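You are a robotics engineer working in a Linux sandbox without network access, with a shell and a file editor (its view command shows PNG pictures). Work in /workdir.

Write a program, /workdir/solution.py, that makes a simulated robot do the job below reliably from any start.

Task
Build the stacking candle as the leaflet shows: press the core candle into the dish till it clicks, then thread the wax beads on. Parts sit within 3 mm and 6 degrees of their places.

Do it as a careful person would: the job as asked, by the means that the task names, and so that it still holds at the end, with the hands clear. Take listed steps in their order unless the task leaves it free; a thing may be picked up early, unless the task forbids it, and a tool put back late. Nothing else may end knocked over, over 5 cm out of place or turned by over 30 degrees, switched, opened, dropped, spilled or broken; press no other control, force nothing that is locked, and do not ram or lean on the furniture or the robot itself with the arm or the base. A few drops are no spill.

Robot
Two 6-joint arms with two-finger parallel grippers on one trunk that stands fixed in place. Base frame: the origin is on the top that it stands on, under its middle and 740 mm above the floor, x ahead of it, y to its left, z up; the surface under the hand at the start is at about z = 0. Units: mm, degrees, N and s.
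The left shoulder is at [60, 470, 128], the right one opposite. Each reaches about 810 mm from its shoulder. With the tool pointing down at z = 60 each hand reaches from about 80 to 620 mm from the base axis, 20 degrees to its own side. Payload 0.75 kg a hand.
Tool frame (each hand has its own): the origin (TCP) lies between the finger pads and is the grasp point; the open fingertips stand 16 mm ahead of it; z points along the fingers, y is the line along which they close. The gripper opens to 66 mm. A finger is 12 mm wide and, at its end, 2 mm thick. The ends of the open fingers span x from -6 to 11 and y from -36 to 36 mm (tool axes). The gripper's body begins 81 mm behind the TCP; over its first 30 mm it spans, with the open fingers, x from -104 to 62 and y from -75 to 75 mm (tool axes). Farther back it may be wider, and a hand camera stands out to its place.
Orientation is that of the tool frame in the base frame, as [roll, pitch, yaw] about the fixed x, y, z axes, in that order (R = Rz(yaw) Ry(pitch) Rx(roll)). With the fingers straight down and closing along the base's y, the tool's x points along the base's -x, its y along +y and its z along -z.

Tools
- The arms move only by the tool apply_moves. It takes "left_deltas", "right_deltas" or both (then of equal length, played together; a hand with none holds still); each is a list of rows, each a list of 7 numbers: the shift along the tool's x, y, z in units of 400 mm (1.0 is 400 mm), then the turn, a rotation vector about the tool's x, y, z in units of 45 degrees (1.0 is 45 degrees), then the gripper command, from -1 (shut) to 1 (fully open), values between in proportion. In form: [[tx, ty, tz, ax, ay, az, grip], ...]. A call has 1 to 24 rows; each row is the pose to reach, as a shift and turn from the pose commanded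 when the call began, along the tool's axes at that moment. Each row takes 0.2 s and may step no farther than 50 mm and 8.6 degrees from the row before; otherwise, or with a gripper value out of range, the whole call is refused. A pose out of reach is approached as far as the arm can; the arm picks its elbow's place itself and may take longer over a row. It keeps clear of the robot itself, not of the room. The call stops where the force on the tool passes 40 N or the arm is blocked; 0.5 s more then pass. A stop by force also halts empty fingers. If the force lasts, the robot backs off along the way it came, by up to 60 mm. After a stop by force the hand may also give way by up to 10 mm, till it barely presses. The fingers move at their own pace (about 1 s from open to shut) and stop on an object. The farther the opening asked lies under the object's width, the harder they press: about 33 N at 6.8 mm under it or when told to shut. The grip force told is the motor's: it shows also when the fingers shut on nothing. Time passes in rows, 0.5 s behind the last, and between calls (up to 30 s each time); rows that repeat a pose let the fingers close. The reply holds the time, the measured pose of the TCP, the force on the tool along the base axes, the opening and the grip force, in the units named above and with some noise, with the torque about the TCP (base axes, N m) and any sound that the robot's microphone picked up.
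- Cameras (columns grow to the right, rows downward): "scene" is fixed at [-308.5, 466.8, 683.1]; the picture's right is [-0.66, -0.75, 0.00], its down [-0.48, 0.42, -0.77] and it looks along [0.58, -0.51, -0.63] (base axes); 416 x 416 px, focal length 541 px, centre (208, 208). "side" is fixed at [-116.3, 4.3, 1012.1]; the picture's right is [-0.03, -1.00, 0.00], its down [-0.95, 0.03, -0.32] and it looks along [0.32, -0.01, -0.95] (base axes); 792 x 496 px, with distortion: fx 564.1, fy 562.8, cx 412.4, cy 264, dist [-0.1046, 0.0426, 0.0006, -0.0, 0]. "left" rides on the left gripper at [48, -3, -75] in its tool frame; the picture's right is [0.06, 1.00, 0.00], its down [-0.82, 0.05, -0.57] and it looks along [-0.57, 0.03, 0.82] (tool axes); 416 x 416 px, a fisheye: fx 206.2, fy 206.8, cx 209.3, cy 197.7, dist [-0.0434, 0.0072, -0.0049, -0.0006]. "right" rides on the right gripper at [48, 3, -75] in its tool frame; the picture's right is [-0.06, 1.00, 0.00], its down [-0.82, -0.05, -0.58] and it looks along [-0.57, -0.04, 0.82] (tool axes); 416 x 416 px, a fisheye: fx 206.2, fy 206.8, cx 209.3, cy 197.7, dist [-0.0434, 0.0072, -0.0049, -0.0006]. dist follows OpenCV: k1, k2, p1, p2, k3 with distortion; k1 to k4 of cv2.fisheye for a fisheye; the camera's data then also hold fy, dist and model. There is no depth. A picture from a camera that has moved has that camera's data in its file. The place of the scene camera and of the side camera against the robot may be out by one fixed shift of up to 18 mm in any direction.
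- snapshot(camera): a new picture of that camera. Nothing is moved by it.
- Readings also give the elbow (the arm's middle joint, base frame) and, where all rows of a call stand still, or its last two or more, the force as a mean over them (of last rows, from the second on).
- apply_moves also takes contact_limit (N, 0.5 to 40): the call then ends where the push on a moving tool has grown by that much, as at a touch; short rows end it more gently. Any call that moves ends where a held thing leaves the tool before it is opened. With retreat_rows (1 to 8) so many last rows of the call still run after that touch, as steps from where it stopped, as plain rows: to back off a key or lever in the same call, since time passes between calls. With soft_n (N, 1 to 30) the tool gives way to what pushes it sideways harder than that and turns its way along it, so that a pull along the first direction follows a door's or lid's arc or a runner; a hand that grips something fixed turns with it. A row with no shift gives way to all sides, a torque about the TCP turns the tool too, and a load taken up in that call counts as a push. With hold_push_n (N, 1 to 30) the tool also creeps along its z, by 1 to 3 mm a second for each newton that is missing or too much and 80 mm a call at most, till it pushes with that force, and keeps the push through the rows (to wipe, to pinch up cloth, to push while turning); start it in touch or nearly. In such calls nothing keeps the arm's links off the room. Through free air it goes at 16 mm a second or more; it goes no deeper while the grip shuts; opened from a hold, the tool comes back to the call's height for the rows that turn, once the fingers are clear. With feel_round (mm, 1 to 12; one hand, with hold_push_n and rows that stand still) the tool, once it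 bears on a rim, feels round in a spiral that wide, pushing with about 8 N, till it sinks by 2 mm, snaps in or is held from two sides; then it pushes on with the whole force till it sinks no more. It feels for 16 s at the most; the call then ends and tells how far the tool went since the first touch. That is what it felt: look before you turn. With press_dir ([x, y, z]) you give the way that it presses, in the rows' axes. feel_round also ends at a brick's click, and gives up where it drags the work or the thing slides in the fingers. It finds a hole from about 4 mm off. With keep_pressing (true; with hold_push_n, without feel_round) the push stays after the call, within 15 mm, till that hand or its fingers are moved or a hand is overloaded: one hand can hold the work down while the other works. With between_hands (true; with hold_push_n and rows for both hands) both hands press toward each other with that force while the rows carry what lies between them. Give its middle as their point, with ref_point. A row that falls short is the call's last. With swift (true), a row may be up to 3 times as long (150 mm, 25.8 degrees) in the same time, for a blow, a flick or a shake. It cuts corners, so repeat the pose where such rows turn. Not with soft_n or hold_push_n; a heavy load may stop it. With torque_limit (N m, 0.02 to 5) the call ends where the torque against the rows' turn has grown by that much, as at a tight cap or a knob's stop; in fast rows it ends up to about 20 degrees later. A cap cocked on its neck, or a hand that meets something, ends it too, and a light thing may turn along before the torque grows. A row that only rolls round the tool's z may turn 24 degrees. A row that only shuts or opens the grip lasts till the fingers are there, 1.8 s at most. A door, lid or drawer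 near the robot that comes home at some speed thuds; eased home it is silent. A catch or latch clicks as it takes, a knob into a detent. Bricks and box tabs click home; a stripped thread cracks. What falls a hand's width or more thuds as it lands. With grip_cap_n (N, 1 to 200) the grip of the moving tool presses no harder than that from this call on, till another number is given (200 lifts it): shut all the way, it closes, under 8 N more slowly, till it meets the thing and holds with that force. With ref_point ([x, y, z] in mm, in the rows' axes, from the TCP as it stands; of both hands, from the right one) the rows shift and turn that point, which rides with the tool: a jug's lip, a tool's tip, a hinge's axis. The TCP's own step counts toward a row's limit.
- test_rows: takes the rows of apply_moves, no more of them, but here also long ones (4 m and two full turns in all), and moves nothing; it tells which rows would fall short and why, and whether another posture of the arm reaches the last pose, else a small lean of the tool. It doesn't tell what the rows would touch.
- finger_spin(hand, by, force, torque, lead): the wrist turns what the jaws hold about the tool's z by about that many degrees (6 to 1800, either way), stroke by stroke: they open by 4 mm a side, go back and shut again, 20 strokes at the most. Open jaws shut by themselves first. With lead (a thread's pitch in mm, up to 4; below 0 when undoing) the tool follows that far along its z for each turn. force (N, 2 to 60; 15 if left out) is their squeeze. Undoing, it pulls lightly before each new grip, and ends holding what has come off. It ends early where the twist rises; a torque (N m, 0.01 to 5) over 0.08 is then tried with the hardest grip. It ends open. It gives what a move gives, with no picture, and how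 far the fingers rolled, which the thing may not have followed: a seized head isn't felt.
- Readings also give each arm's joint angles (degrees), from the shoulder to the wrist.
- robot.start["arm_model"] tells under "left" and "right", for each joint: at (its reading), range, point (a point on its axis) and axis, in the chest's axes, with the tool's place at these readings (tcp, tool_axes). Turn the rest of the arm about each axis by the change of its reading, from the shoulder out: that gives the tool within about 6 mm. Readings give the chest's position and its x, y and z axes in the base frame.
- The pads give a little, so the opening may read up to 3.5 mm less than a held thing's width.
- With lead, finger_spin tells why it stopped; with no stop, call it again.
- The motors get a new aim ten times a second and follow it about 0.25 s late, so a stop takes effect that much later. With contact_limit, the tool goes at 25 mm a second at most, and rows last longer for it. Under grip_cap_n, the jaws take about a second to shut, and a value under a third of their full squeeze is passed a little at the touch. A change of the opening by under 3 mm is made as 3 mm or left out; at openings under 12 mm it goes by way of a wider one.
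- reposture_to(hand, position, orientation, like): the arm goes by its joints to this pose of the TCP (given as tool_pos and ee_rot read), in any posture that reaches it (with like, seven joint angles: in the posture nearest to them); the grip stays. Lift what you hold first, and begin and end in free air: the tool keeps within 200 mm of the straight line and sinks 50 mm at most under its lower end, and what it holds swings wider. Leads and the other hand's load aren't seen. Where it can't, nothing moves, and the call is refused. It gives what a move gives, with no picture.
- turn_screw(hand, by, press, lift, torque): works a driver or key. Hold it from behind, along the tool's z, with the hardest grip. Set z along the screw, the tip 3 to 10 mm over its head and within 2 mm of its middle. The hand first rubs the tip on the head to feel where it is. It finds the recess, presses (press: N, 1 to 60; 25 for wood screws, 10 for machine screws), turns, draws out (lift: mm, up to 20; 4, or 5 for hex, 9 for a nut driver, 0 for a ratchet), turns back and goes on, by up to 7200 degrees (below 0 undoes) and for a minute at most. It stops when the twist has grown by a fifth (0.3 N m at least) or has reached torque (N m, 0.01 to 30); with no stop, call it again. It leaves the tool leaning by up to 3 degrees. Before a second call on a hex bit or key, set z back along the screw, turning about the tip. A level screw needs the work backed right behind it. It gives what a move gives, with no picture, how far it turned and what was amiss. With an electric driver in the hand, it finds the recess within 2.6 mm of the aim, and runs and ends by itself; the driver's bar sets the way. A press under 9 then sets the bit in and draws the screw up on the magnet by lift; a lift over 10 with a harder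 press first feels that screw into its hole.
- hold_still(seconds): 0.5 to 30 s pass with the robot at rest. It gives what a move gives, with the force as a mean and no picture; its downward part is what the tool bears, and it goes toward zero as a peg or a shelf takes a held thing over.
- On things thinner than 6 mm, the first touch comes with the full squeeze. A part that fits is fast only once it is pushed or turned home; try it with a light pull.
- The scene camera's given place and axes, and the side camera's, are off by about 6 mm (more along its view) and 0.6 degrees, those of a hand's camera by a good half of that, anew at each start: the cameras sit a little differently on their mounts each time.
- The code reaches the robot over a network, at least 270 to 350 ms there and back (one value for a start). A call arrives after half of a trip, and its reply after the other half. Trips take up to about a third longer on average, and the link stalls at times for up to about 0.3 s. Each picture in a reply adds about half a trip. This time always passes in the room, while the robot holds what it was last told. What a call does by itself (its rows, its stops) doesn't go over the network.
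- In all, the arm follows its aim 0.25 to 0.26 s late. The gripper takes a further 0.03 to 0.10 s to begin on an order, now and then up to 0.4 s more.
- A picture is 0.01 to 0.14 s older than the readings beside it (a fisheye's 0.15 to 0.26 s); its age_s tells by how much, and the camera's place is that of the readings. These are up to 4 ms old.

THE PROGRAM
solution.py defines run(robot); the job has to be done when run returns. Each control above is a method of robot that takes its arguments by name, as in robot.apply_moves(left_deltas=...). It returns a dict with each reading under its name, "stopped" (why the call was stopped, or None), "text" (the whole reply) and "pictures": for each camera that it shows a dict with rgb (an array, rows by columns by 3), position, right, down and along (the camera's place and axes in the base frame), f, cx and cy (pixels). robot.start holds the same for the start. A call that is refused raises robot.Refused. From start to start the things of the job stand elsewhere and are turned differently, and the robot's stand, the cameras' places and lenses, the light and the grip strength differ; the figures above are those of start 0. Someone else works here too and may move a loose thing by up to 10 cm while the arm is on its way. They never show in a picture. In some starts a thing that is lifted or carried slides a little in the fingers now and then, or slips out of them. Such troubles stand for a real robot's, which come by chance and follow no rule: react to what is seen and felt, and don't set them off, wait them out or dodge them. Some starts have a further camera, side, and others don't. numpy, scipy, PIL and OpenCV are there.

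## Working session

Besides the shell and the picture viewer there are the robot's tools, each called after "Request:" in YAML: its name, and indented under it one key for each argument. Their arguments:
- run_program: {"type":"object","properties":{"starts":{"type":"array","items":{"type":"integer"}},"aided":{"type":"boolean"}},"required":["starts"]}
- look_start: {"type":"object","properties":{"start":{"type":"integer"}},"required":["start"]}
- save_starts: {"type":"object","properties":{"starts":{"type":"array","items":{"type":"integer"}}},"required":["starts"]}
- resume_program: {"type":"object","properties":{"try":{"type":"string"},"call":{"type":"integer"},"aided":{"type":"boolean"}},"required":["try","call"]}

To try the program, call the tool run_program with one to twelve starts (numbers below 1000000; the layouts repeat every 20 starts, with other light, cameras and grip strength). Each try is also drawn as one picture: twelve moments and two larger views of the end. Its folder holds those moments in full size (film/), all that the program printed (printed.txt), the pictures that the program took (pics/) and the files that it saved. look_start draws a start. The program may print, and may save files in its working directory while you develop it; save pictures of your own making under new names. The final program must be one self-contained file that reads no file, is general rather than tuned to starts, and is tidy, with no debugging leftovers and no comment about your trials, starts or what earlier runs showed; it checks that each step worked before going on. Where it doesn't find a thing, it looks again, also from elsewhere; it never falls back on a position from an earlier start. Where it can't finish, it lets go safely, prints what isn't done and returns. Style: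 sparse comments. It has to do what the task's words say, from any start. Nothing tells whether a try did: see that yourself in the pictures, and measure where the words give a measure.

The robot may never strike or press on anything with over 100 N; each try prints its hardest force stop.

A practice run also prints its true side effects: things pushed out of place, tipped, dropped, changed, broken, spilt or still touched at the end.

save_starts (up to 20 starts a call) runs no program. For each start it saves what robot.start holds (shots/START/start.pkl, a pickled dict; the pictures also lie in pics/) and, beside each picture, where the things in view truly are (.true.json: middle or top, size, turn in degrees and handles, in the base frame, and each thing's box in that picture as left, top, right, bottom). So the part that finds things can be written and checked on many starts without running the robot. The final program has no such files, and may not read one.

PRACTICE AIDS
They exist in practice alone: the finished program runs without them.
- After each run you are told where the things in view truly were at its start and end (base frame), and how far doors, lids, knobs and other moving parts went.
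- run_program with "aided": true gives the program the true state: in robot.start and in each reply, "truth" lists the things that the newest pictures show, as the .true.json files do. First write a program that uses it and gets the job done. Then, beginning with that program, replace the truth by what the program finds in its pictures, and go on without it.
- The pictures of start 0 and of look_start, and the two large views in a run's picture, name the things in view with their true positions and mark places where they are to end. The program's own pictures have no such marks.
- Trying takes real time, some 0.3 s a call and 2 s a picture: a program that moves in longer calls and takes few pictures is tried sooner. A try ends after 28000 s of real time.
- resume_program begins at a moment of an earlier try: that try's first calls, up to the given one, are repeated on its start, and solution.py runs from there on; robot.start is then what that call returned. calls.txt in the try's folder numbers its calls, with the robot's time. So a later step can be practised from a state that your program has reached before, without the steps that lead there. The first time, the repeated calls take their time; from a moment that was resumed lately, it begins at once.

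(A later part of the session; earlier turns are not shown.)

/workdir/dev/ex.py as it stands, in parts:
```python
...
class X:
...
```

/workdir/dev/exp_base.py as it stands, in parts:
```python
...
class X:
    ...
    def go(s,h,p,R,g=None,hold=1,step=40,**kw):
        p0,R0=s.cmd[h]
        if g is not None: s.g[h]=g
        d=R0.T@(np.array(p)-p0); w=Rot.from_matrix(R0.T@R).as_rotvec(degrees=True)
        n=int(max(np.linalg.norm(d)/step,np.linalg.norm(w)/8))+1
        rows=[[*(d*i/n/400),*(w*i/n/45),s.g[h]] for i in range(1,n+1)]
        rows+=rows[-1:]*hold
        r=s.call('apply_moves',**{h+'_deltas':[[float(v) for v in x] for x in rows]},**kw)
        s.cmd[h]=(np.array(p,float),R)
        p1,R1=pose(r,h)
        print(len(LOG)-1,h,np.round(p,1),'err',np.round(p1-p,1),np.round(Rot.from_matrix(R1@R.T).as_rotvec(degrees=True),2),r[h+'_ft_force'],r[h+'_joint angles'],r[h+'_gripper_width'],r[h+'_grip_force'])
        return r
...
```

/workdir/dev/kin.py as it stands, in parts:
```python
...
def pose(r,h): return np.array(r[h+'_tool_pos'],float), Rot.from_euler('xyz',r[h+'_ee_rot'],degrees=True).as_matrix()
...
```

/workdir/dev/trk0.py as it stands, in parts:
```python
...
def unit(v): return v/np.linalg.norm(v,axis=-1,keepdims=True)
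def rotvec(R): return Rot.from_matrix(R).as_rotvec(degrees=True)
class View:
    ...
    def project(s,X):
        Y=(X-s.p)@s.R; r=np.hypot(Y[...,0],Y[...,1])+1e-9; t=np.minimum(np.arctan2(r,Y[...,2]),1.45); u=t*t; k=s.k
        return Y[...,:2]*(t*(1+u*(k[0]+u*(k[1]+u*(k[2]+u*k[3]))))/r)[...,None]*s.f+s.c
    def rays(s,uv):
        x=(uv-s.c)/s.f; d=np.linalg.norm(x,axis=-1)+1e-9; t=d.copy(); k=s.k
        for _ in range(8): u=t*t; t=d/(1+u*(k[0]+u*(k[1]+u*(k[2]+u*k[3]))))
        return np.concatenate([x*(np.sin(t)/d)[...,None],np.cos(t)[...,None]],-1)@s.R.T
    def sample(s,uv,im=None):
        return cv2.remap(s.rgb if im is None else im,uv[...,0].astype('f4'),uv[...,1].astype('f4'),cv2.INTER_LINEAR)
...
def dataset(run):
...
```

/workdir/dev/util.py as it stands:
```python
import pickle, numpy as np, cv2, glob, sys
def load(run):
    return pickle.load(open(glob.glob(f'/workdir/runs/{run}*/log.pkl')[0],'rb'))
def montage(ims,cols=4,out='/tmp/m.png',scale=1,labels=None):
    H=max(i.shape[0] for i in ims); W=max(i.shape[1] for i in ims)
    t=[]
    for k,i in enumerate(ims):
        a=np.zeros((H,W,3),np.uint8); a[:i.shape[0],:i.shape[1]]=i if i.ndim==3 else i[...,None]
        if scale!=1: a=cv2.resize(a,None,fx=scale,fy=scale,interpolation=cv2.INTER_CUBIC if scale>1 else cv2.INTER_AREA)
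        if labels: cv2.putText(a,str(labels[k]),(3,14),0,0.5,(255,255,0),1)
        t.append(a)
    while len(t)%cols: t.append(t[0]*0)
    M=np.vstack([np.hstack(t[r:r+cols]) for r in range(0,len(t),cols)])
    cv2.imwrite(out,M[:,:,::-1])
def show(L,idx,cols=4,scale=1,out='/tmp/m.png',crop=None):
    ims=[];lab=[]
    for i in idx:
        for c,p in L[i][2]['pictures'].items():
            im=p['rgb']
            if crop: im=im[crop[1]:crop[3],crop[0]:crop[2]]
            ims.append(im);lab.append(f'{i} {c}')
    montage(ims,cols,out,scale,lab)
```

Request:
resume_program:
  try: "013_start0"
  call: 90
  aided: true

```text
start 0: the program ran to its end; ended at 159 s after 49 calls; force stops 0; side effects: none; picture: runs/014_start0/film.png
truly, at the start (base frame, mm): candle dish middle [296.0, 50.0, 26.0], turned -97.0 degrees; pink fluted bead middle [371.0, -245.0, 20.0], turned -133.0 degrees; yellow hexagon bead middle [252.0, -121.0, 21.0], turned -3.0 degrees; green ball bead middle [170.0, 33.0, 29.0], turned 17.0 degrees; white disc bead middle [162.0, 257.0, 14.0], turned -56.0 degrees; purple square bead middle [207.0, -237.0, 13.0], turned -10.0 degrees; orange disc bead middle [280.0, 248.0, 19.0], turned -170.0 degrees; blue cone bead middle [409.0, -60.0, 25.0], turned -139.0 degrees; core candle middle [381.0, 171.0, 113.0], turned -97.0 degrees; grooved post middle [408.0, -395.0, 81.0], turned -90.0 degrees; grooved post middle [348.0, -395.0, 81.0], turned -90.0 degrees; grooved post middle [288.0, -395.0, 81.0], turned -90.0 degrees; lantern roof middle [368.0, -520.0, 40.0], turned -90.0 degrees; grooved post middle [228.0, -395.0, 81.0], turned -90.0 degrees; beeswax candle middle [233.0, -480.0, 43.0], turned -90.0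 degrees; candle cup middle [233.0, -570.0, 24.0], turned -90.0 degrees
truly, at the end (base frame, mm): candle dish middle [298.0, 50.0, 26.0], turned -95.0 degrees; pink fluted bead middle [371.0, -245.0, 20.0], turned -133.0 degrees; yellow hexagon bead middle [298.0, 50.0, 51.0], turned -6.0 degrees; green ball bead middle [170.0, 33.0, 29.0], turned 17.0 degrees; white disc bead middle [162.0, 257.0, 14.0], turned -56.0 degrees; purple square bead middle [207.0, -237.0, 13.0], turned -10.0 degrees; orange disc bead middle [280.0, 248.0, 19.0], turned -170.0 degrees; blue cone bead middle [409.0, -60.0, 25.0], turned -139.0 degrees; core candle middle [298.0, 50.0, 126.0], turned -111.0 degrees; stacking candle work board middle [296.0, 50.0, 17.0], turned -97.0 degrees; stacking candle leaflet middle [582.0, -20.0, 133.0], turned -90.0 degrees
rvo it 0 err [-3.2  1.5  1.3] [ 0.1 -0.1  0.4] F [0.2, 3.2, 4.2]
    yellow [298.0, 50.0, 140.0] yaw -1.0 tilt 0 [130.0, 150.0]
    core [297.0, 50.0, 126.0] yaw -112.0 tilt 0 [23.0, 228.0]
21 right servo it 0 err [-4.3  1.  -1.2] [ 0.2 -0.   0.6] F [-1.0, 3.9, 4.0]
    yellow [297.0, 49.0, 125.0] yaw -1.0 tilt 0 [115.0, 135.0]
    core [297.0, 50.0, 126.0] yaw -112.0 tilt 0 [23.0, 228.0]
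24 right servo it 0 err [-4.8  1.6 -1.8] [-0.2  0.3 -0.1] F [-3.0, -0.1, 3.3]
    yellow [297.0, 49.0, 112.0] yaw -2.0 tilt 0 [102.0, 122.0]
    core [297.0, 50.0, 126.0] yaw -112.0 tilt 0 [23.0, 228.0]
27 right servo it 0 err [-4.9  2.3 -0.4] [0.1 0.  0.5] F [-2.5, 1.7, 4.3]
    yellow [298.0, 50.0, 102.0] yaw -1.0 tilt 0 [92.0, 112.0]
    core [297.0, 50.0, 126.0] yaw -112.0 tilt 0 [23.0, 228.0]
30 right servo it 0 err [-5.5  2.7  1. ] [0.2 0.1 0.6] F [-1.9, 2.4, 3.8]
    yellow [298.0, 50.0, 91.0] yaw -1.0 tilt 0 [81.0, 101.0]
    core [297.0, 50.0, 126.0] yaw -112.0 tilt 0 [23.0, 228.0]
36 right servo it 0 err [-0.3 -1.1 -3.1] [-0.4  0.1  0.3] F [-1.3, -4.4, -6.3]
    yellow [298.0, 53.0, 178.0] yaw -1.0 tilt 0 [168.0, 188.0]
    core [297.0, 51.0, 126.0] yaw -112.0 tilt 1 [24.0, 229.0]
    dish [297.0, 50.0, 27.0] yaw -97.0 tilt 1 [11.0, 43.0]
38 right servo it 0 err [2.  1.  1.2] [ 0.2  0.2 -0.4] F [-5.6, -12.7, -2.1]
    yellow [300.0, 59.0, 182.0] yaw -2.0 tilt 1 [171.0, 192.0]
    core [299.0, 56.0, 128.0] yaw -112.0 tilt 3 [25.0, 231.0]
    dish [297.0, 51.0, 29.0] yaw -97.0 tilt 3 [10.0, 48.0]
40 right servo it 0 err [ 1.9 -1.3  1.1] [ 0.3  0.1 -0.2] F [-3.6, -11.7, 0.0]
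    yellow [300.0, 61.0, 181.0] yaw -1.0 tilt 1 [171.0, 192.0]
    core [298.0, 57.0, 129.0] yaw -112.0 tilt 4 [26.0, 231.0]
    dish [297.0, 51.0, 29.0] yaw -96.0 tilt 4 [10.0, 49.0]
42 right servo it 0 err [ 3.6 -1.7  2. ] [ 0.1 -0.3  0. ] F [-4.9, -12.4, -1.6]
    yellow [301.0, 64.0, 182.0] yaw -1.0 tilt 0 [172.0, 192.0]
    core [300.0, 60.0, 129.0] yaw -111.0 tilt 5 [27.0, 232.0]
    dish [298.0, 52.0, 30.0] yaw -96.0 tilt 5 [9.0, 51.0]
44 right servo it 0 err [ 3.9 -2.   2. ] [ 0.1 -0.4 -0. ] F [-5.6, -12.9, -0.6]
    yellow [301.0, 68.0, 182.0] yaw -1.0 tilt 0 [172.0, 192.0]
    core [300.0, 63.0, 130.0] yaw -111.0 tilt 6 [28.0, 233.0]
    dish [298.0, 52.0, 31.0] yaw -95.0 tilt 6 [9.0, 54.0]
['heard: thud']
    yellow [298.0, 50.0, 51.0] yaw -6.0 tilt 0 [41.0, 61.0]
    core [298.0, 50.0, 126.0] yaw -111.0 tilt 0 [23.0, 228.0]
    dish [298.0, 50.0, 26.0] yaw -95.0 tilt 0 [11.0, 41.0]
```

```bash
cd /workdir/dev && python3 -c "
from util import *
L=load('014')
show(L,[19,20,25,26,31,32],cols=2,scale=1.4,out='/tmp/m.png',crop=(40,60,376,400))
for i in (6,9,12,15,18,21,24,27,30): print(i,L[i][2]['right_ft_force'],L[i][2]['right_torque'],L[i][2]['right_tool_pos'])
"
```

```text
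6 [-0.8, 3.1, 4.5] [-0.19, 0.09, 0.09] [298.1, 48.0, 186.2]
9 [-1.0, 0.4, 4.3] [-0.22, 0.11, 0.1] [297.9, 48.0, 176.3]
12 [1.1, 2.9, 3.7] [-0.19, 0.09, 0.08] [297.4, 47.2, 158.7]
15 [-1.2, 1.2, 3.4] [-0.2, 0.07, 0.04] [297.5, 48.2, 146.9]
18 [0.2, 3.2, 4.2] [-0.24, 0.09, 0.04] [297.5, 47.4, 139.7]
21 [-1.0, 3.9, 4.0] [-0.21, 0.09, 0.06] [296.9, 46.5, 125.2]
24 [-3.0, -0.1, 3.3] [-0.05, 0.1, 0.02] [296.9, 46.6, 112.6]
27 [-2.5, 1.7, 4.3] [-0.19, 0.08, 0.04] [297.3, 46.8, 102.1]
30 [-1.9, 2.4, 3.8] [-0.2, 0.13, 0.08] [297.2, 46.7, 91.5]
```

View /tmp/m.png

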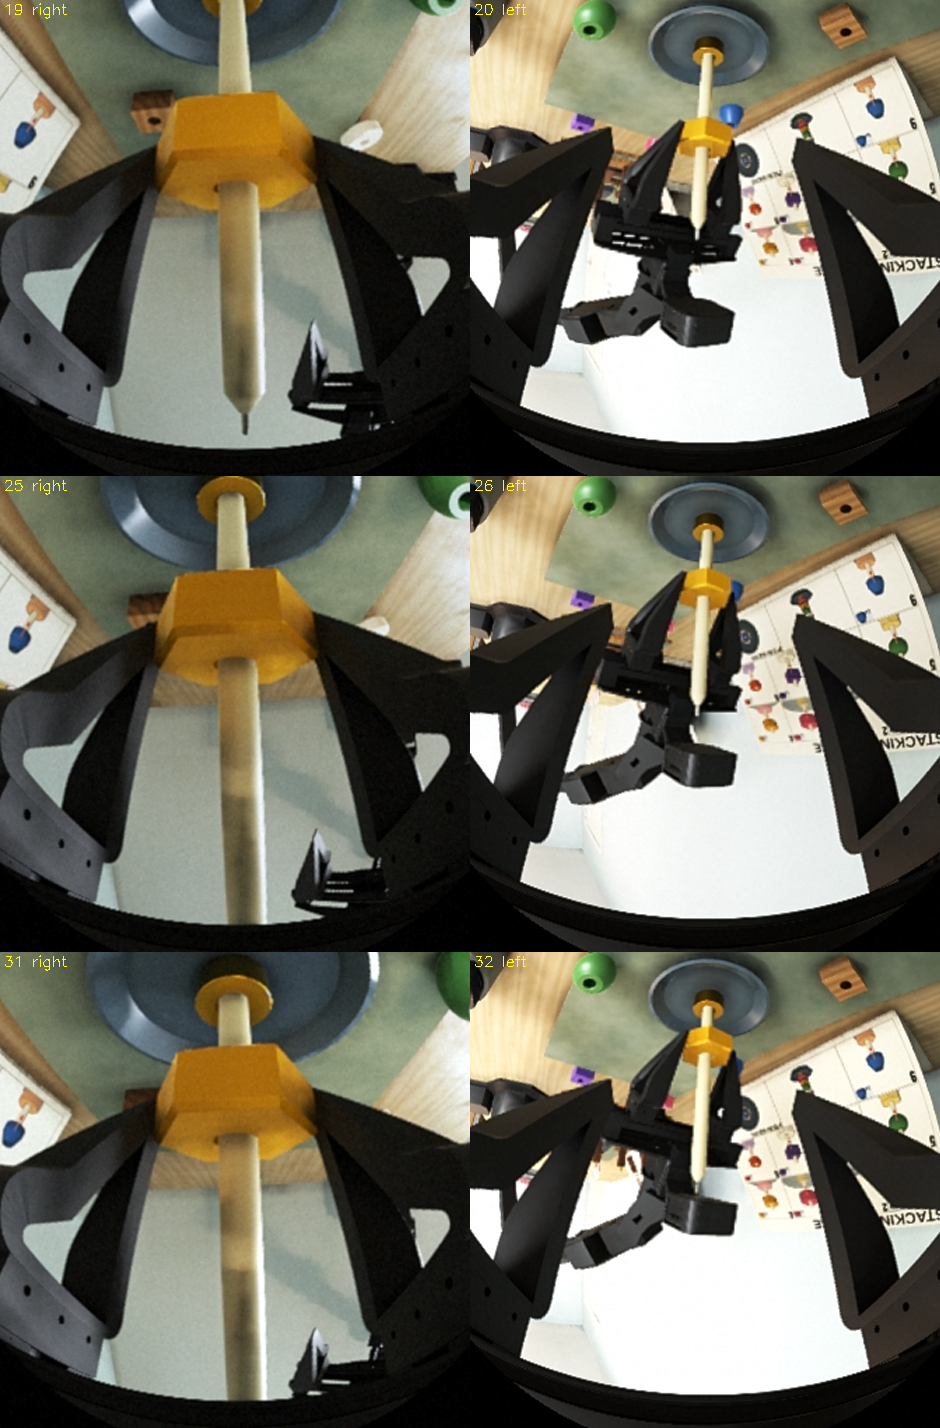

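```bash
cd /workdir
cd dev && cat > t8.py <<'EOF'
from util import *; from trk0 import *
ims=[];lab=[]
DS=[d for run in sorted(glob.glob('/workdir/runs/007_*')) for d in dataset(run)]
for name in('pink','yellow','green','white','purple','orange','blue'):
    c=[]
    for d in DS:
        t=[t for n,t in d['truth'].items() if n.startswith(name)]
        if not t: continue
        v=View(d['pic']); X=np.array(t[0]['centre']); uv=v.project(X); dist=np.linalg.norm(X-v.p)
        if 130<uv[0]<290 and 50<uv[1]<230 and dist<175: c.append((dist,(v.p[2]-X[2])/dist,uv,d))
    c.sort(key=lambda a:a[1])
    for k in sorted(set([0,1,len(c)//2,len(c)-1])):
        dist,s,uv,d=c[k]; im=cv2.getRectSubPix(d['pic']['rgb'],(120,120),tuple(map(float,uv))); ims.append(im); lab.append(f'{name} {dist:.0f}')
    while len(ims)%4: ims.append(im*0); lab.append('')
o=[i for k in range(4) for i in range(k,28,4)]
montage([ims[i] for i in o],7,scale=2,labels=[lab[i] for i in o])
EOF
python3 t8.py
```

```text
(no output)
```

View /tmp/m.png

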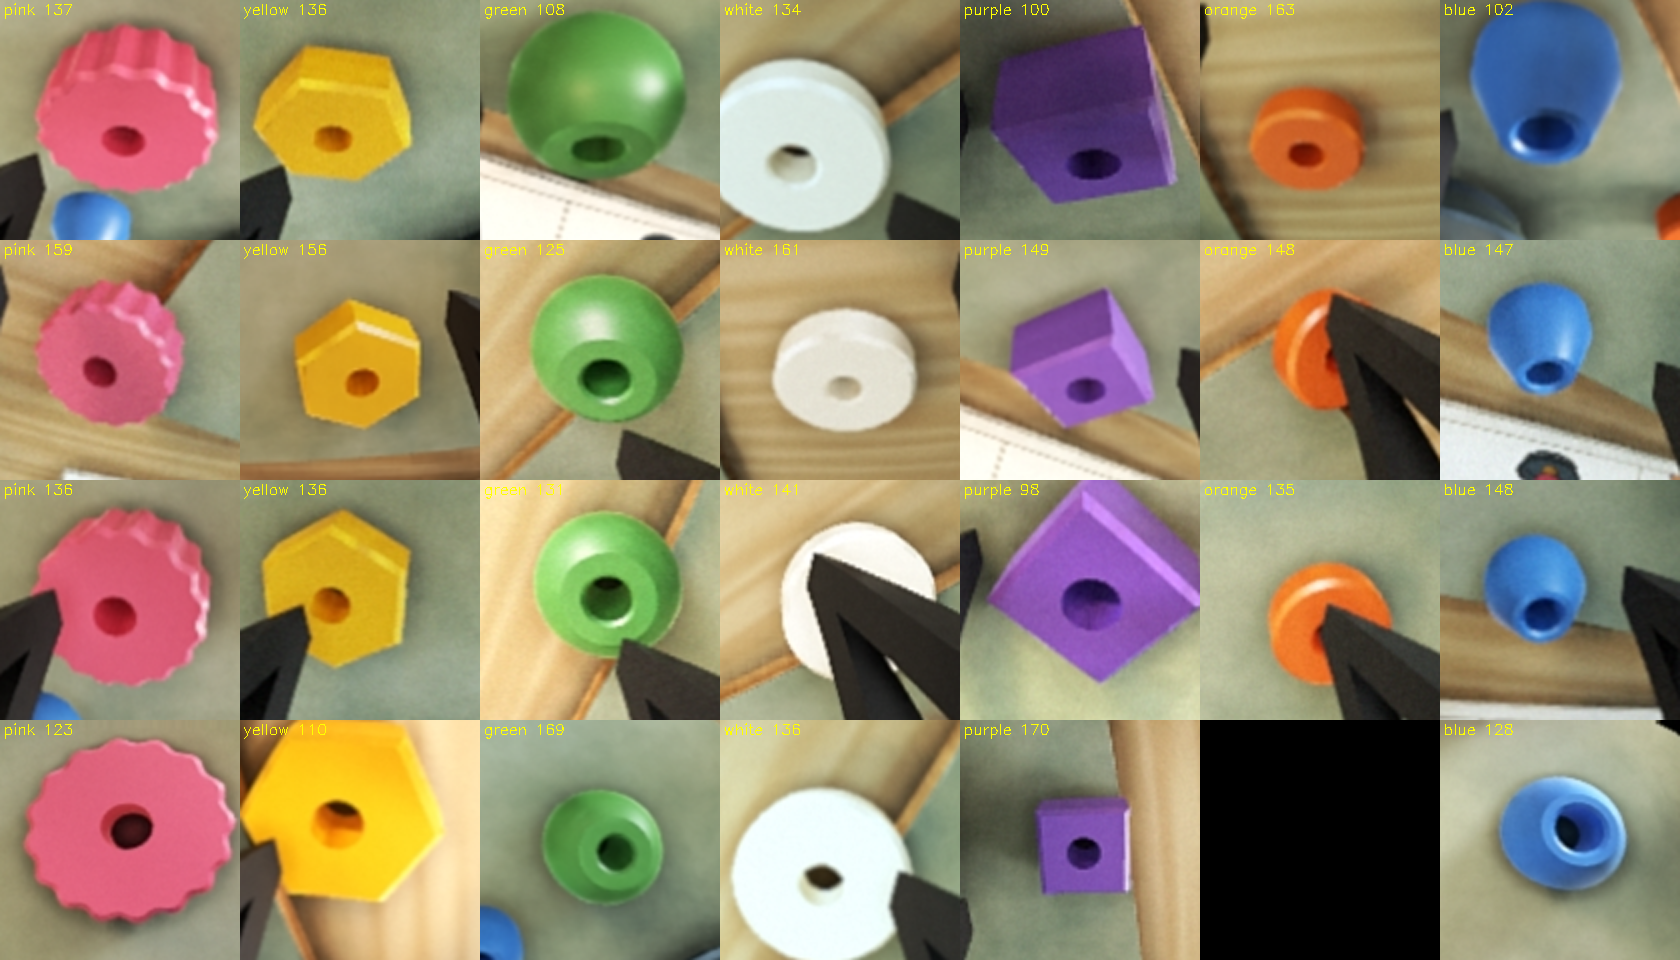

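```bash
cd /workdir/dev && cat > t9.py <<'EOF'
from util import *; from trk0 import *
ims=[]
P=[]
for s in range(40):
    r=pickle.load(open(f'/workdir/shots/{s}/start.pkl','rb'))
    if s in(0,3,11,38):
        for h in SH: ims.append(r['pictures'][h]['rgb'][135:235,100:320])
    if s<20: print(s,[(np.round(pose(r,h)[0]).tolist(),r[h+'_ee_rot']) for h in SH],r['chest position'])
montage(ims,2,scale=3.4)
r=pickle.load(open(f'/workdir/shots/0/start.pkl','rb')); print([(j['at'],j['range']) for j in r['arm_model']['left']['joints']] if 'joints' in r['arm_model']['left'] else r['arm_model']['left']); print({k:v for k,v in r['pictures']['left'].items() if k!='rgb'})
EOF
python3 t9.py
```

```text
0 [([375.0, 351.0, 243.0], [179.7, -0.5, 179.9]), ([396.0, -470.0, 204.0], [-179.9, -0.6, -179.8])] [0.0, 0.1, 127.9]
1 [([392.0, 392.0, 295.0], [179.9, -0.5, 180.0]), ([351.0, -51.0, 240.0], [-179.2, -0.5, -179.9])] [-0.0, 0.1, 127.9]
2 [([374.0, 370.0, 275.0], [179.9, -0.5, 179.9]), ([289.0, -21.0, 240.0], [-179.4, -0.5, -179.8])] [0.0, -0.0, 128.1]
3 [([323.0, 352.0, 244.0], [179.7, -0.4, 180.0]), ([396.0, -470.0, 205.0], [-180.0, -0.5, -179.8])] [0.1, 0.0, 127.8]
4 [([299.0, 190.0, 275.0], [179.6, -0.3, 180.0]), ([351.0, -52.0, 241.0], [-179.4, -0.4, 180.0])] [0.0, -0.1, 128.1]
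5 [([286.0, 306.0, 330.0], [179.7, -0.3, 180.0]), ([290.0, -10.0, 241.0], [-179.4, -0.4, -179.8])] [-0.0, 0.0, 128.1]
6 [([284.0, 434.0, 272.0], [180.0, -0.5, 180.0]), ([396.0, -470.0, 205.0], [-179.9, -0.5, 179.9])] [0.0, 0.0, 128.0]
7 [([270.0, 320.0, 349.0], [179.8, -0.4, 180.0]), ([396.0, -471.0, 205.0], [179.9, -0.5, 179.7])] [-0.0, 0.2, 128.1]
8 [([275.0, 316.0, 355.0], [179.8, -0.3, -179.9]), ([289.0, -8.0, 240.0], [-179.4, -0.4, -179.8])] [0.1, -0.2, 128.1]
9 [([345.0, 238.0, 243.0], [179.5, -0.4, -180.0]), ([290.0, -7.0, 239.0], [-179.2, -0.4, -179.9])] [0.1, -0.0, 128.0]
10 [([308.0, 432.0, 356.0], [179.8, -0.3, 180.0]), ([396.0, -470.0, 204.0], [-179.9, -0.6, -179.8])] [0.1, -0.2, 128.1]
11 [([275.0, 317.0, 364.0], [179.7, -0.3, -179.9]), ([396.0, -469.0, 205.0], [179.9, -0.6, -179.9])] [-0.1, 0.1, 128.1]
12 [([264.0, 325.0, 352.0], [179.7, -0.4, 180.0]), ([396.0, -469.0, 205.0], [179.9, -0.5, 179.9])] [0.1, -0.0, 128.0]
13 [([317.0, 273.0, 283.0], [179.7, -0.4, 179.9]), ([289.0, -30.0, 241.0], [-179.3, -0.4, -179.9])] [0.1, -0.0, 128.0]
14 [([311.0, 280.0, 340.0], [179.6, -0.3, 180.0]), ([290.0, -16.0, 244.0], [-179.8, -0.1, -179.9])] [-0.1, 0.0, 128.0]
15 [([330.0, 327.0, 308.0], [179.6, -0.4, -180.0]), ([396.0, -470.0, 205.0], [179.9, -0.6, 179.8])] [-0.1, 0.1, 127.9]
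16 [([403.0, 329.0, 243.0], [179.8, -0.5, 179.9]), ([289.0, -21.0, 242.0], [-179.3, -0.4, -179.9])] [-0.0, 0.0, 128.1]
17 [([345.0, 237.0, 243.0], [179.5, -0.4, -180.0]), ([290.0, -19.0, 241.0], [-179.3, -0.4, -179.9])] [0.1, -0.1, 127.9]
18 [([335.0, 118.0, 264.0], [179.3, -0.5, -180.0]), ([340.0, -100.0, 242.0], [-179.4, -0.4, -179.9])] [0.1, 0.1, 128.0]
19 [([306.0, 286.0, 317.0], [179.7, -0.3, -180.0]), ([289.0, -24.0, 241.0], [-179.3, -0.3, -179.9])] [0.0, 0.1, 128.0]
{'at': [20.83, -3.87, 0.0, 91.71, -0.09, 92.83, 20.65], 'range': [[-175.0, 175.0], [-104.0, 70.0], [0.0, 0.0], [2.0, 178.0], [-175.0, 175.0], [-105.0, 126.0], [-175.0, 175.0]], 'point': [[60.0, 470.0, -48.0], [60.0, 470.0, 0.0], [60.0, 470.0, 0.0], [96.6, 456.1, 303.4], [283.4, 385.0, 310.9], [376.8, 349.5, 314.7], [375.7, 350.0, 210.0]], 'axis': [[0.0, 0.0, -1.0], [0.3557, 0.9346, 0.0], [0.0, 0.0, 0.0], [0.3557, 0.9346, 0.0], [-0.9339, 0.3554, -0.0378], [0.3556, 0.9346, 0.0016], [0.0102, -0.0056, 0.9999]], 'slides': [False, False, False, False, False, False, False], 'tcp': [374.8, 350.6, 115.0], 'tool_axes': [[-1.0, 0.0023, 0.0094], [0.0024, 1.0, 0.0056], [-0.0094, 0.0056, -0.9999]]}
{'position': array([328.3, 347.4, 319.6]), 'right': array([-0.0578,  0.9983,  0.0064]), 'down': array([0.8224, 0.044 , 0.5671]), 'along': array([ 0.5659,  0.038 , -0.8236]), 'f': 206.2, 'cx': 209.3, 'cy': 197.7, 'fy': 206.8, 'dist': array([-0.0434,  0.0072, -0.0049, -0.0006]), 'model': 'fisheye', 'age_s': 0.226}
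```

View /tmp/m.png

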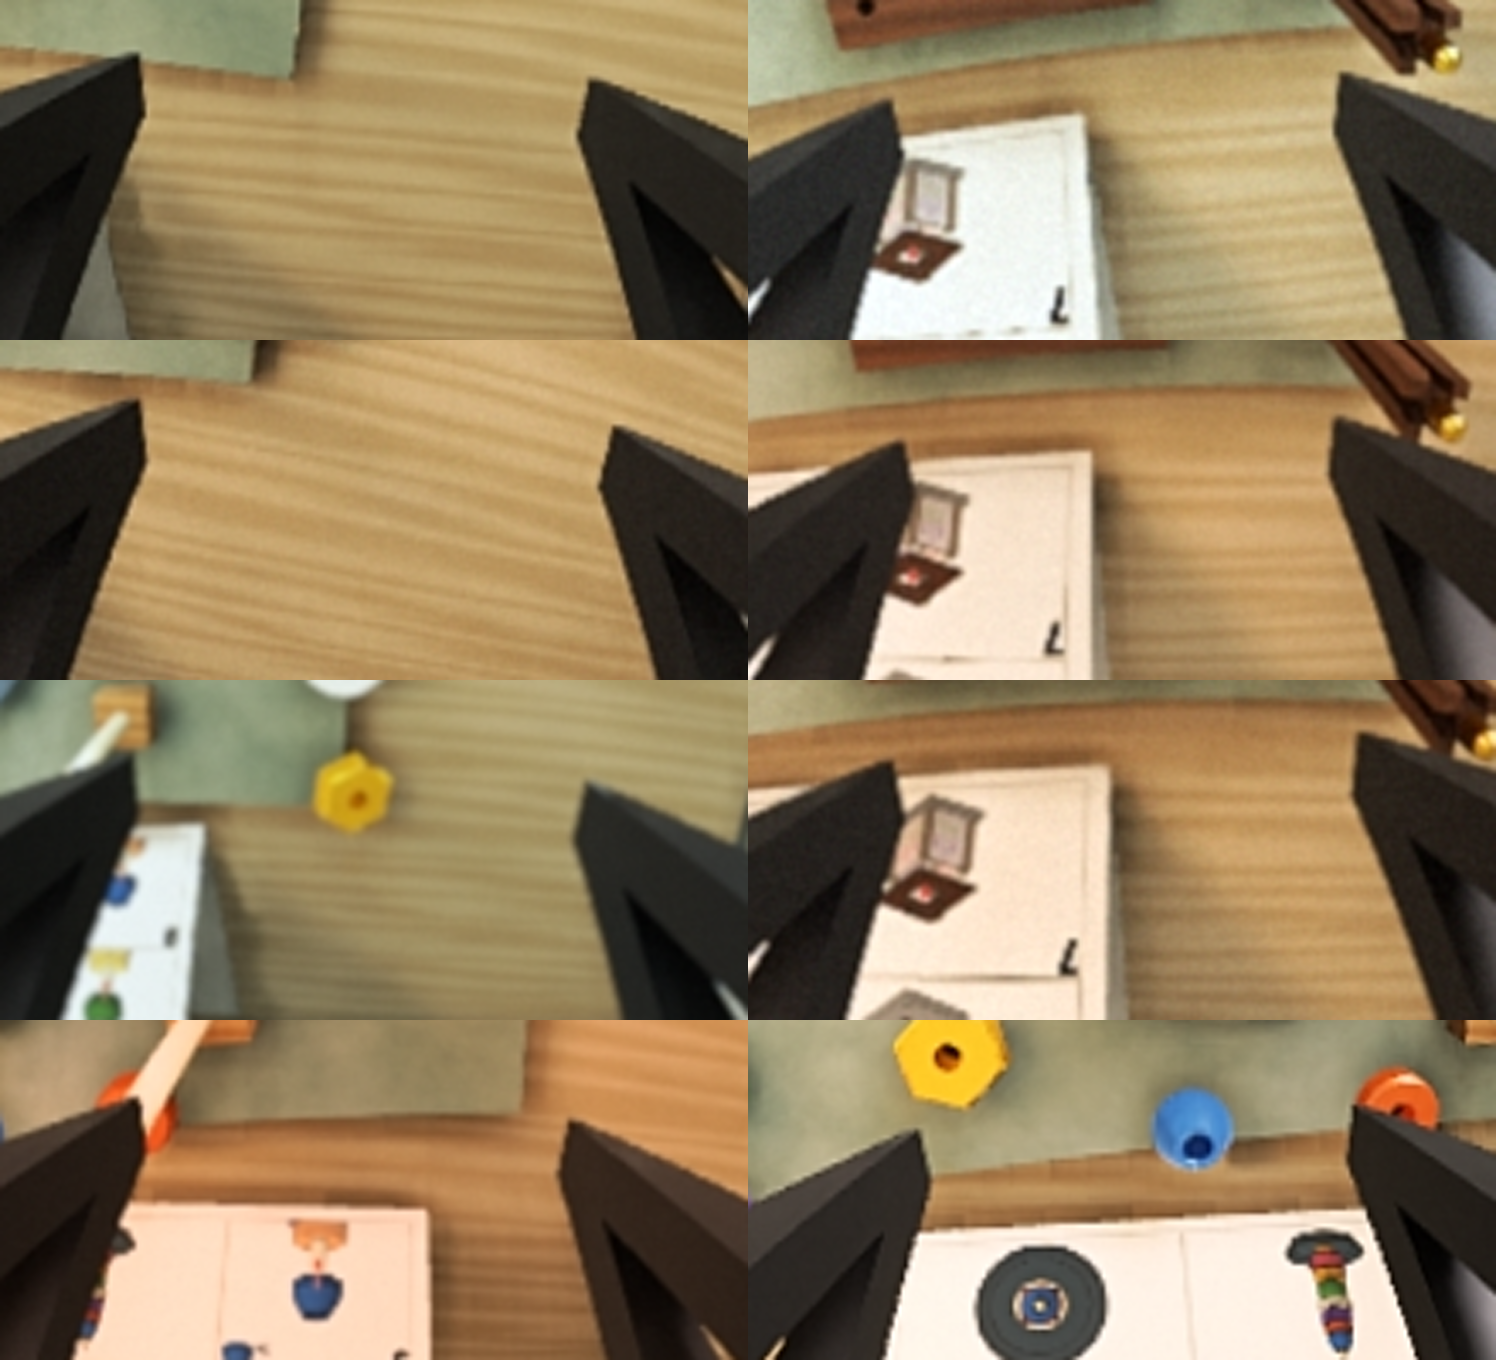

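```bash
cd /workdir/dev && cat > t10.py <<'EOF'
from util import *; from trk0 import *
from scipy.optimize import least_squares
np.set_printoptions(precision=2,suppress=True,linewidth=200)
def edge(v,a,b,reach=5):
    a,b=np.array(a,float),np.array(b,float); t=np.linspace(0,1,14)[:,None]; uv=a+(b-a)*t; d=unit(b-a); n=np.array([-d[1],d[0]])
    s=np.arange(-reach-2,reach+2.1,.25); c=v.sample(uv[:,None]+n*s[:,None]).max(-1)
    g=np.abs(c[:,8:]-c[:,:-8])*(np.minimum(c[:,8:],c[:,:-8])<110); i=g.argmax(1)+4; out=[]
    for k in range(len(uv)):
        w=np.abs(np.diff(c[k,max(i[k]-6,0):i[k]+7]))**2; ss=(s[max(i[k]-6,0):i[k]+7][1:]-.125); out.append(uv[k]+n*(w@ss/w.sum()))
    out=np.array(out); l=cv2.fitLine(out.astype('f4'),cv2.DIST_L1,0,.01,.01).ravel(); return np.cross([l[2],l[3],1],[l[2]+l[0],l[3]+l[1],1])
TIP={'left':[(140,151),(142,168),(273,158),(270,174)],'right':[(142,164),(145,180),(274,156),(272,173)]}
A={h:[] for h in SH}
for s in range(40):
    r=pickle.load(open(f'/workdir/shots/{s}/start.pkl','rb'))
    for h in SH:
        v=View(r['pictures'][h]); p,R=pose(r,h); T=np.array(TIP[h],float); pts=[]
        for k,sg in((0,-1),(2,1)):
            top=edge(v,T[k]+[sg*5,2],T[k]+[sg*28,12]); end=edge(v,T[k]*.8+T[k+1]*.2,T[k]*.2+T[k+1]*.8); inn=edge(v,T[k+1]+[sg*2,5],T[k+1]+[sg*10,28])
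            for l in(top,inn): x=np.cross(l,end); pts.append(x[:2]/x[2])
        pts=np.array(pts); rays=v.rays(pts)@R; m=R.T@(v.p-p); Rc=R.T@v.R
        y=np.array([-1,-1,1,1])*r[h+'_gripper_width']/2; X=m+rays*((y-m[1])/rays[:,1])[:,None]
        A[h].append(np.r_[m,rotvec(Rc),pts.ravel(),v.c,v.f[0],X[:,[0,2]].ravel()])
for h in SH:
    a=np.array(A[h]); print(h); print(np.median(a,0)); print(1.48*np.median(np.abs(a-np.median(a,0)),0)); print(a[:8])
EOF
python3 t10.py
```

```text
left
[ 47.74  -3.03 -76.28 -28.07 -26.43  83.61 143.21 152.69 144.39 168.04 277.37 157.77 272.72 174.25 209.3  197.7  206.2    9.85  13.02   0.7   12.34  10.14  13.6   -1.46  15.48]
[0.92 0.74 0.27 0.05 0.07 0.06 4.39 3.74 4.18 5.71 2.7  3.74 4.77 2.96 0.   0.   0.   3.44 7.66 4.4  7.7  4.19 4.61 4.29 8.46]
[[ 47.26  -2.88 -76.11 -28.05 -26.37  83.66 140.28 148.98 142.27 167.53 273.24 156.75 269.16 174.47 209.3  197.7  206.2   12.21  10.8    2.25  11.11   8.07  19.97  -2.81  20.34]
 [ 48.96  -2.87 -75.98 -28.11 -26.54  83.63 145.65 148.36 147.71 166.11 275.63 156.18 271.61 173.57 209.3  197.7  206.2   10.76  18.9    0.08  19.91  11.27  16.9    1.    17.13]
 [ 48.57  -2.25 -76.48 -28.11 -26.58  83.56 140.34 158.21 142.1  175.05 278.75 152.99 276.61 177.4  209.3  197.7  206.2    8.43  10.24  -0.78  10.17  14.67  11.49   3.66   7.06]
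 [ 47.03  -2.3  -76.29 -28.1  -26.32  83.67 140.51 151.05 142.95 170.18 279.46 158.95 275.69 178.04 209.3  197.7  206.2   10.13  12.58  -0.77  13.47  11.54   8.83   1.65   7.94]
 [ 48.5   -2.07 -76.06 -28.07 -26.42  83.68 145.94 152.44 147.33 170.11 272.47 160.4  268.83 177.5  209.3  197.7  206.2    7.04  21.66  -3.38  21.35   8.03  17.78  -2.07  17.6 ]
 [ 47.2   -2.4  -76.57 -28.13 -26.42  83.55 139.36 148.8  141.52 167.39 277.48 157.26 273.76 175.21 209.3  197.7  206.2   12.03  10.37   1.9   10.92  11.    11.86   1.25  11.33]
 [ 48.36  -3.8  -75.68 -28.14 -26.42  83.55 137.74 154.64 139.26 175.71 278.68 160.89 275.53 178.95 209.3  197.7  206.2   13.16   4.42   3.13   3.36   9.95  13.55   0.44  12.05]
 [ 47.73  -3.44 -75.78 -28.15 -26.49  83.67 143.26 155.01 144.21 173.51 274.61 164.63 262.88 170.72 209.3  197.7  206.2    8.55  12.93  -0.92  11.55   5.23  17.09  -7.54  34.36]]
right
[ 47.96   2.78 -74.18 -26.86 -28.53  90.19 142.43 161.41 146.13 177.19 274.02 153.41 272.77 170.1  209.3  197.7  206.2    8.18  14.54  -1.15  14.93   8.7   19.25  -1.35  18.29]
[0.44 0.41 0.27 0.06 0.06 0.06 4.32 6.16 3.76 4.86 3.46 7.49 3.27 5.45 0.   0.   0.   3.95 6.39 4.05 5.24 3.22 7.25 3.32 6.77]
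[[ 47.17   2.63 -74.11 -26.85 -28.54  90.18 141.56 163.07 145.6  180.47 273.4  155.1  271.81 173.63 209.3  197.7  206.2    7.92  14.11  -2.    14.04   5.52  20.39  -5.23  20.15]
 [ 48.24   3.25 -74.13 -26.98 -28.58  90.23 143.29 155.03 146.14 174.13 280.78 160.9  276.74 167.34 209.3  197.7  206.2   10.44  20.49   0.24  18.47   9.74   6.23   4.1   10.9 ]
 [ 47.64   3.28 -74.53 -26.85 -28.64  90.17 148.05 154.47 149.95 173.55 272.48 147.71 272.59 166.1  209.3  197.7  206.2    7.2   26.85  -2.94  23.41   9.76  20.55   0.67  17.71]
 [ 47.54   2.66 -74.19 -26.86 -28.4   90.23 144.89 163.1  148.64 178.62 271.83 156.26 270.17 173.73 209.3  197.7  206.2    6.04  19.05  -3.46  19.42   4.57  22.12  -5.99  22.29]
 [ 47.62   3.42 -74.21 -26.81 -28.54  90.2  131.63 165.09 144.82 173.69 279.13 151.14 277.19 168.84 209.3  197.7  206.2   12.61   3.57   0.95  16.88  12.68   9.62   3.45   9.86]
 [ 47.6    2.89 -73.9  -26.95 -28.55  90.14 130.49 166.44 161.74 175.01 264.87 153.14 274.16 163.06 209.3  197.7  206.2   12.91   1.47 -16.15  45.97   0.28  36.17   3.1   16.81]
 [ 48.94   2.79 -72.28 -26.92 -28.49  90.14 147.48 155.99 150.25 173.72 268.97 148.27 269.15 165.17 209.3  197.7  206.2    8.43  27.33  -1.72  25.77   7.96  30.04  -0.98  27.18]
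 [ 47.26   2.98 -73.19 -26.93 -28.51  90.26 147.34 156.54 150.43 173.9  268.67 140.26 268.87 166.17 209.3  197.7  206.2    6.47  26.46  -3.78  25.45  10.52  30.13  -3.33  26.19]]
```

```bash
cd /workdir/dev && cat > t11.py <<'EOF'
from util import *; from trk0 import *
D=[d for d in dataset('/workdir/runs/007_start7') if d['h']=='left']
print([(d['i'],d['r']['left_gripper_width']) for d in D])
S=[D[9]]+[d for d in D if d['r']['left_gripper_width']<60][1:4:2]
ims=[]
for d in S[:2]:
    im=(255*(d['pic']['rgb']/255.)**.5).astype('u1'); im=cv2.resize(im[140:400,0:260],None,fx=3,fy=3,interpolation=cv2.INTER_CUBIC)
    for t in range(0,260,20):
        cv2.putText(im,str(t),(t*3,10),0,.35,(255,0,0)); cv2.putText(im,str(t+140),(0,t*3+4),0,.35,(255,0,0))
        for u in range(0,260,20): cv2.circle(im,(t*3+1,u*3+1),1,(255,0,0),-1)
    ims.append(im); print(d['r']['left_gripper_width'])
montage(ims,2)
EOF
python3 t11.py
```

```text
[(8, 66.0), (10, 66.0), (12, 66.0), (14, 66.0), (16, 66.0), (18, 66.0), (20, 66.0), (22, 66.0), (24, 66.0), (26, 66.0), (28, 46.1), (30, 23.0), (32, 12.1), (34, 0.0), (36, 66.0), (39, 66.0), (41, 66.0), (45, 66.0), (47, 66.0), (51, 66.0), (53, 66.0)]
66.0
23.0
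```

View /tmp/m.png

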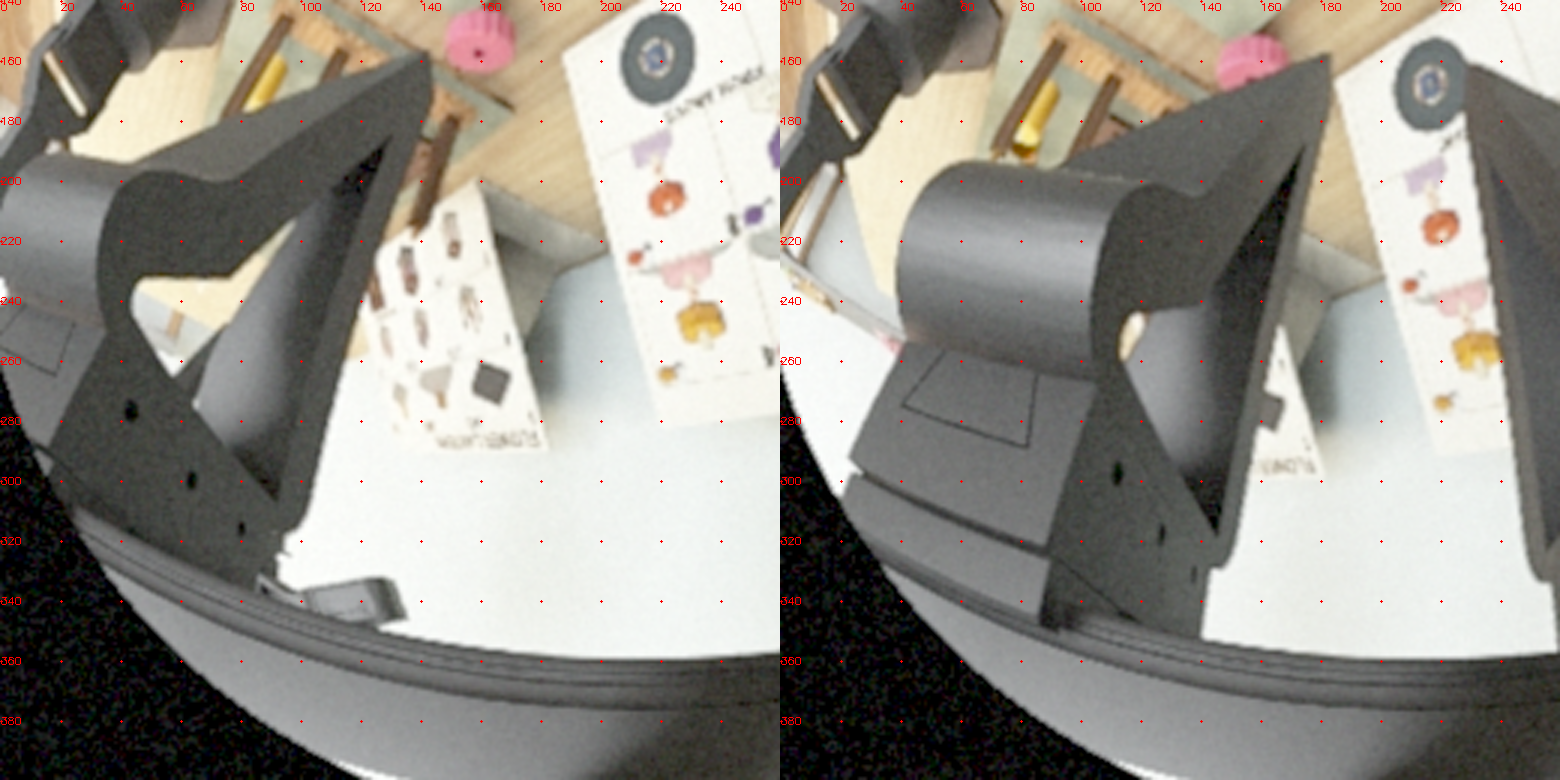

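```bash
cd /workdir/dev && cat >> t11.py <<'EOF'
np.set_printoptions(precision=1,suppress=True)
v=View(S[0]['pic']); p,R=pose(S[0]['r'],'left'); m=R.T@(v.p-p)
F={'tiptop':((141,157),(183,157.5)),'tiplow':((143.5,173),(183,174)),'apex':((129,185),(173,187)),'innerend':((100,313),(150,328)),'holebot':((92,306),(145,317)),'kntop':((53,196),(124,201)),'knjunc':((34,247),(105,266)),'base':((15,290),(90,322)),'dip':((72,200),(138,204)),'screw1':((43,276),(112,297)),'screw3':((80,315),(138,331))}
for k,(a,b) in F.items():
    r1=v.rays(np.array(a,float))@R; r2=v.rays(np.array(b,float))@R; o2=m-[0,21.5,0]
    t=np.linalg.lstsq(np.c_[r1,-r2],o2-m,rcond=None)[0]; print(k,m+r1*t[0],np.linalg.norm(m+r1*t[0]-o2-r2*t[1]).round(1))
for k,(a,x) in {'knouter':((41,254),None),'baseouter':((23,292),None),'kntopouter':((58,195),None)}.items():
    r=v.rays(np.array(a,float))@R; print(k,[m-[0,21.5,0]+r*t for t in(50,60,70,80)])
for a in((44,194),(90,176)):
    r=v.rays(np.array(a,float))@R; print(a,[m+r*t for t in(70,80,90,100)])
for a in((96,194),):
    r=v.rays(np.array(a,float))@R; print(a,[m-[0,21.5,0]+r*t for t in(60,70,80,90,100)])
EOF
python3 t11.py | tail -18
```

```text
23.0
tiptop [  3.3 -35.5  14.1] 0.2
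tiplow [ -7.  -35.7  16. ] 0.2
apex [ -5.  -38.6   0.8] 0.1
innerend [-29.6 -42.2 -53.2] 1.9
holebot [-23.4 -43.2 -53.2] 0.2
kntop [ 20.4 -41.7 -44.1] 0.1
knjunc [ 14.8 -43.  -57. ] 0.3
base [ 14.5 -42.5 -69.7] 0.4
dip [ 14.5 -41.2 -37.7] 0.1
screw1 [  7.  -43.2 -60.1] 0.1
screw3 [-16.6 -42.9 -60.3] 0.3
knouter [array([ 15.4, -60.1, -58.6]), array([  9.3, -67.1, -55. ]), array([  3.2, -74.2, -51.3]), array([ -2.9, -81.2, -47.7])]
baseouter [array([ 13.5, -62.1, -68.8]), array([  7. , -69.6, -67.2]), array([  0.5, -77. , -65.5]), array([ -6. , -84.4, -63.9])]
kntopouter [array([ 23. , -57.9, -47. ]), array([ 18.5, -64.5, -41. ]), array([ 13.9, -71. , -35. ]), array([  9.3, -77.6, -29. ])]
(44, 194) [array([ 16. , -53.3, -37.8]), array([ 11.8, -60.4, -32.2]), array([  7.5, -67.5, -26.6]), array([  3.2, -74.6, -21.1])]
(90, 176) [array([ 15.5, -40.6, -25.9]), array([ 11.1, -45.9, -18.6]), array([  6.8, -51.2, -11.4]), array([  2.4, -56.5,  -4.1])]
(96, 194) [array([ 15.1, -55. , -35.1]), array([ 10. , -60. , -28.1]), array([  4.8, -65. , -21.1]), array([ -0.3, -70. , -14.1]), array([ -5.4, -75. ,  -7.2])]
```

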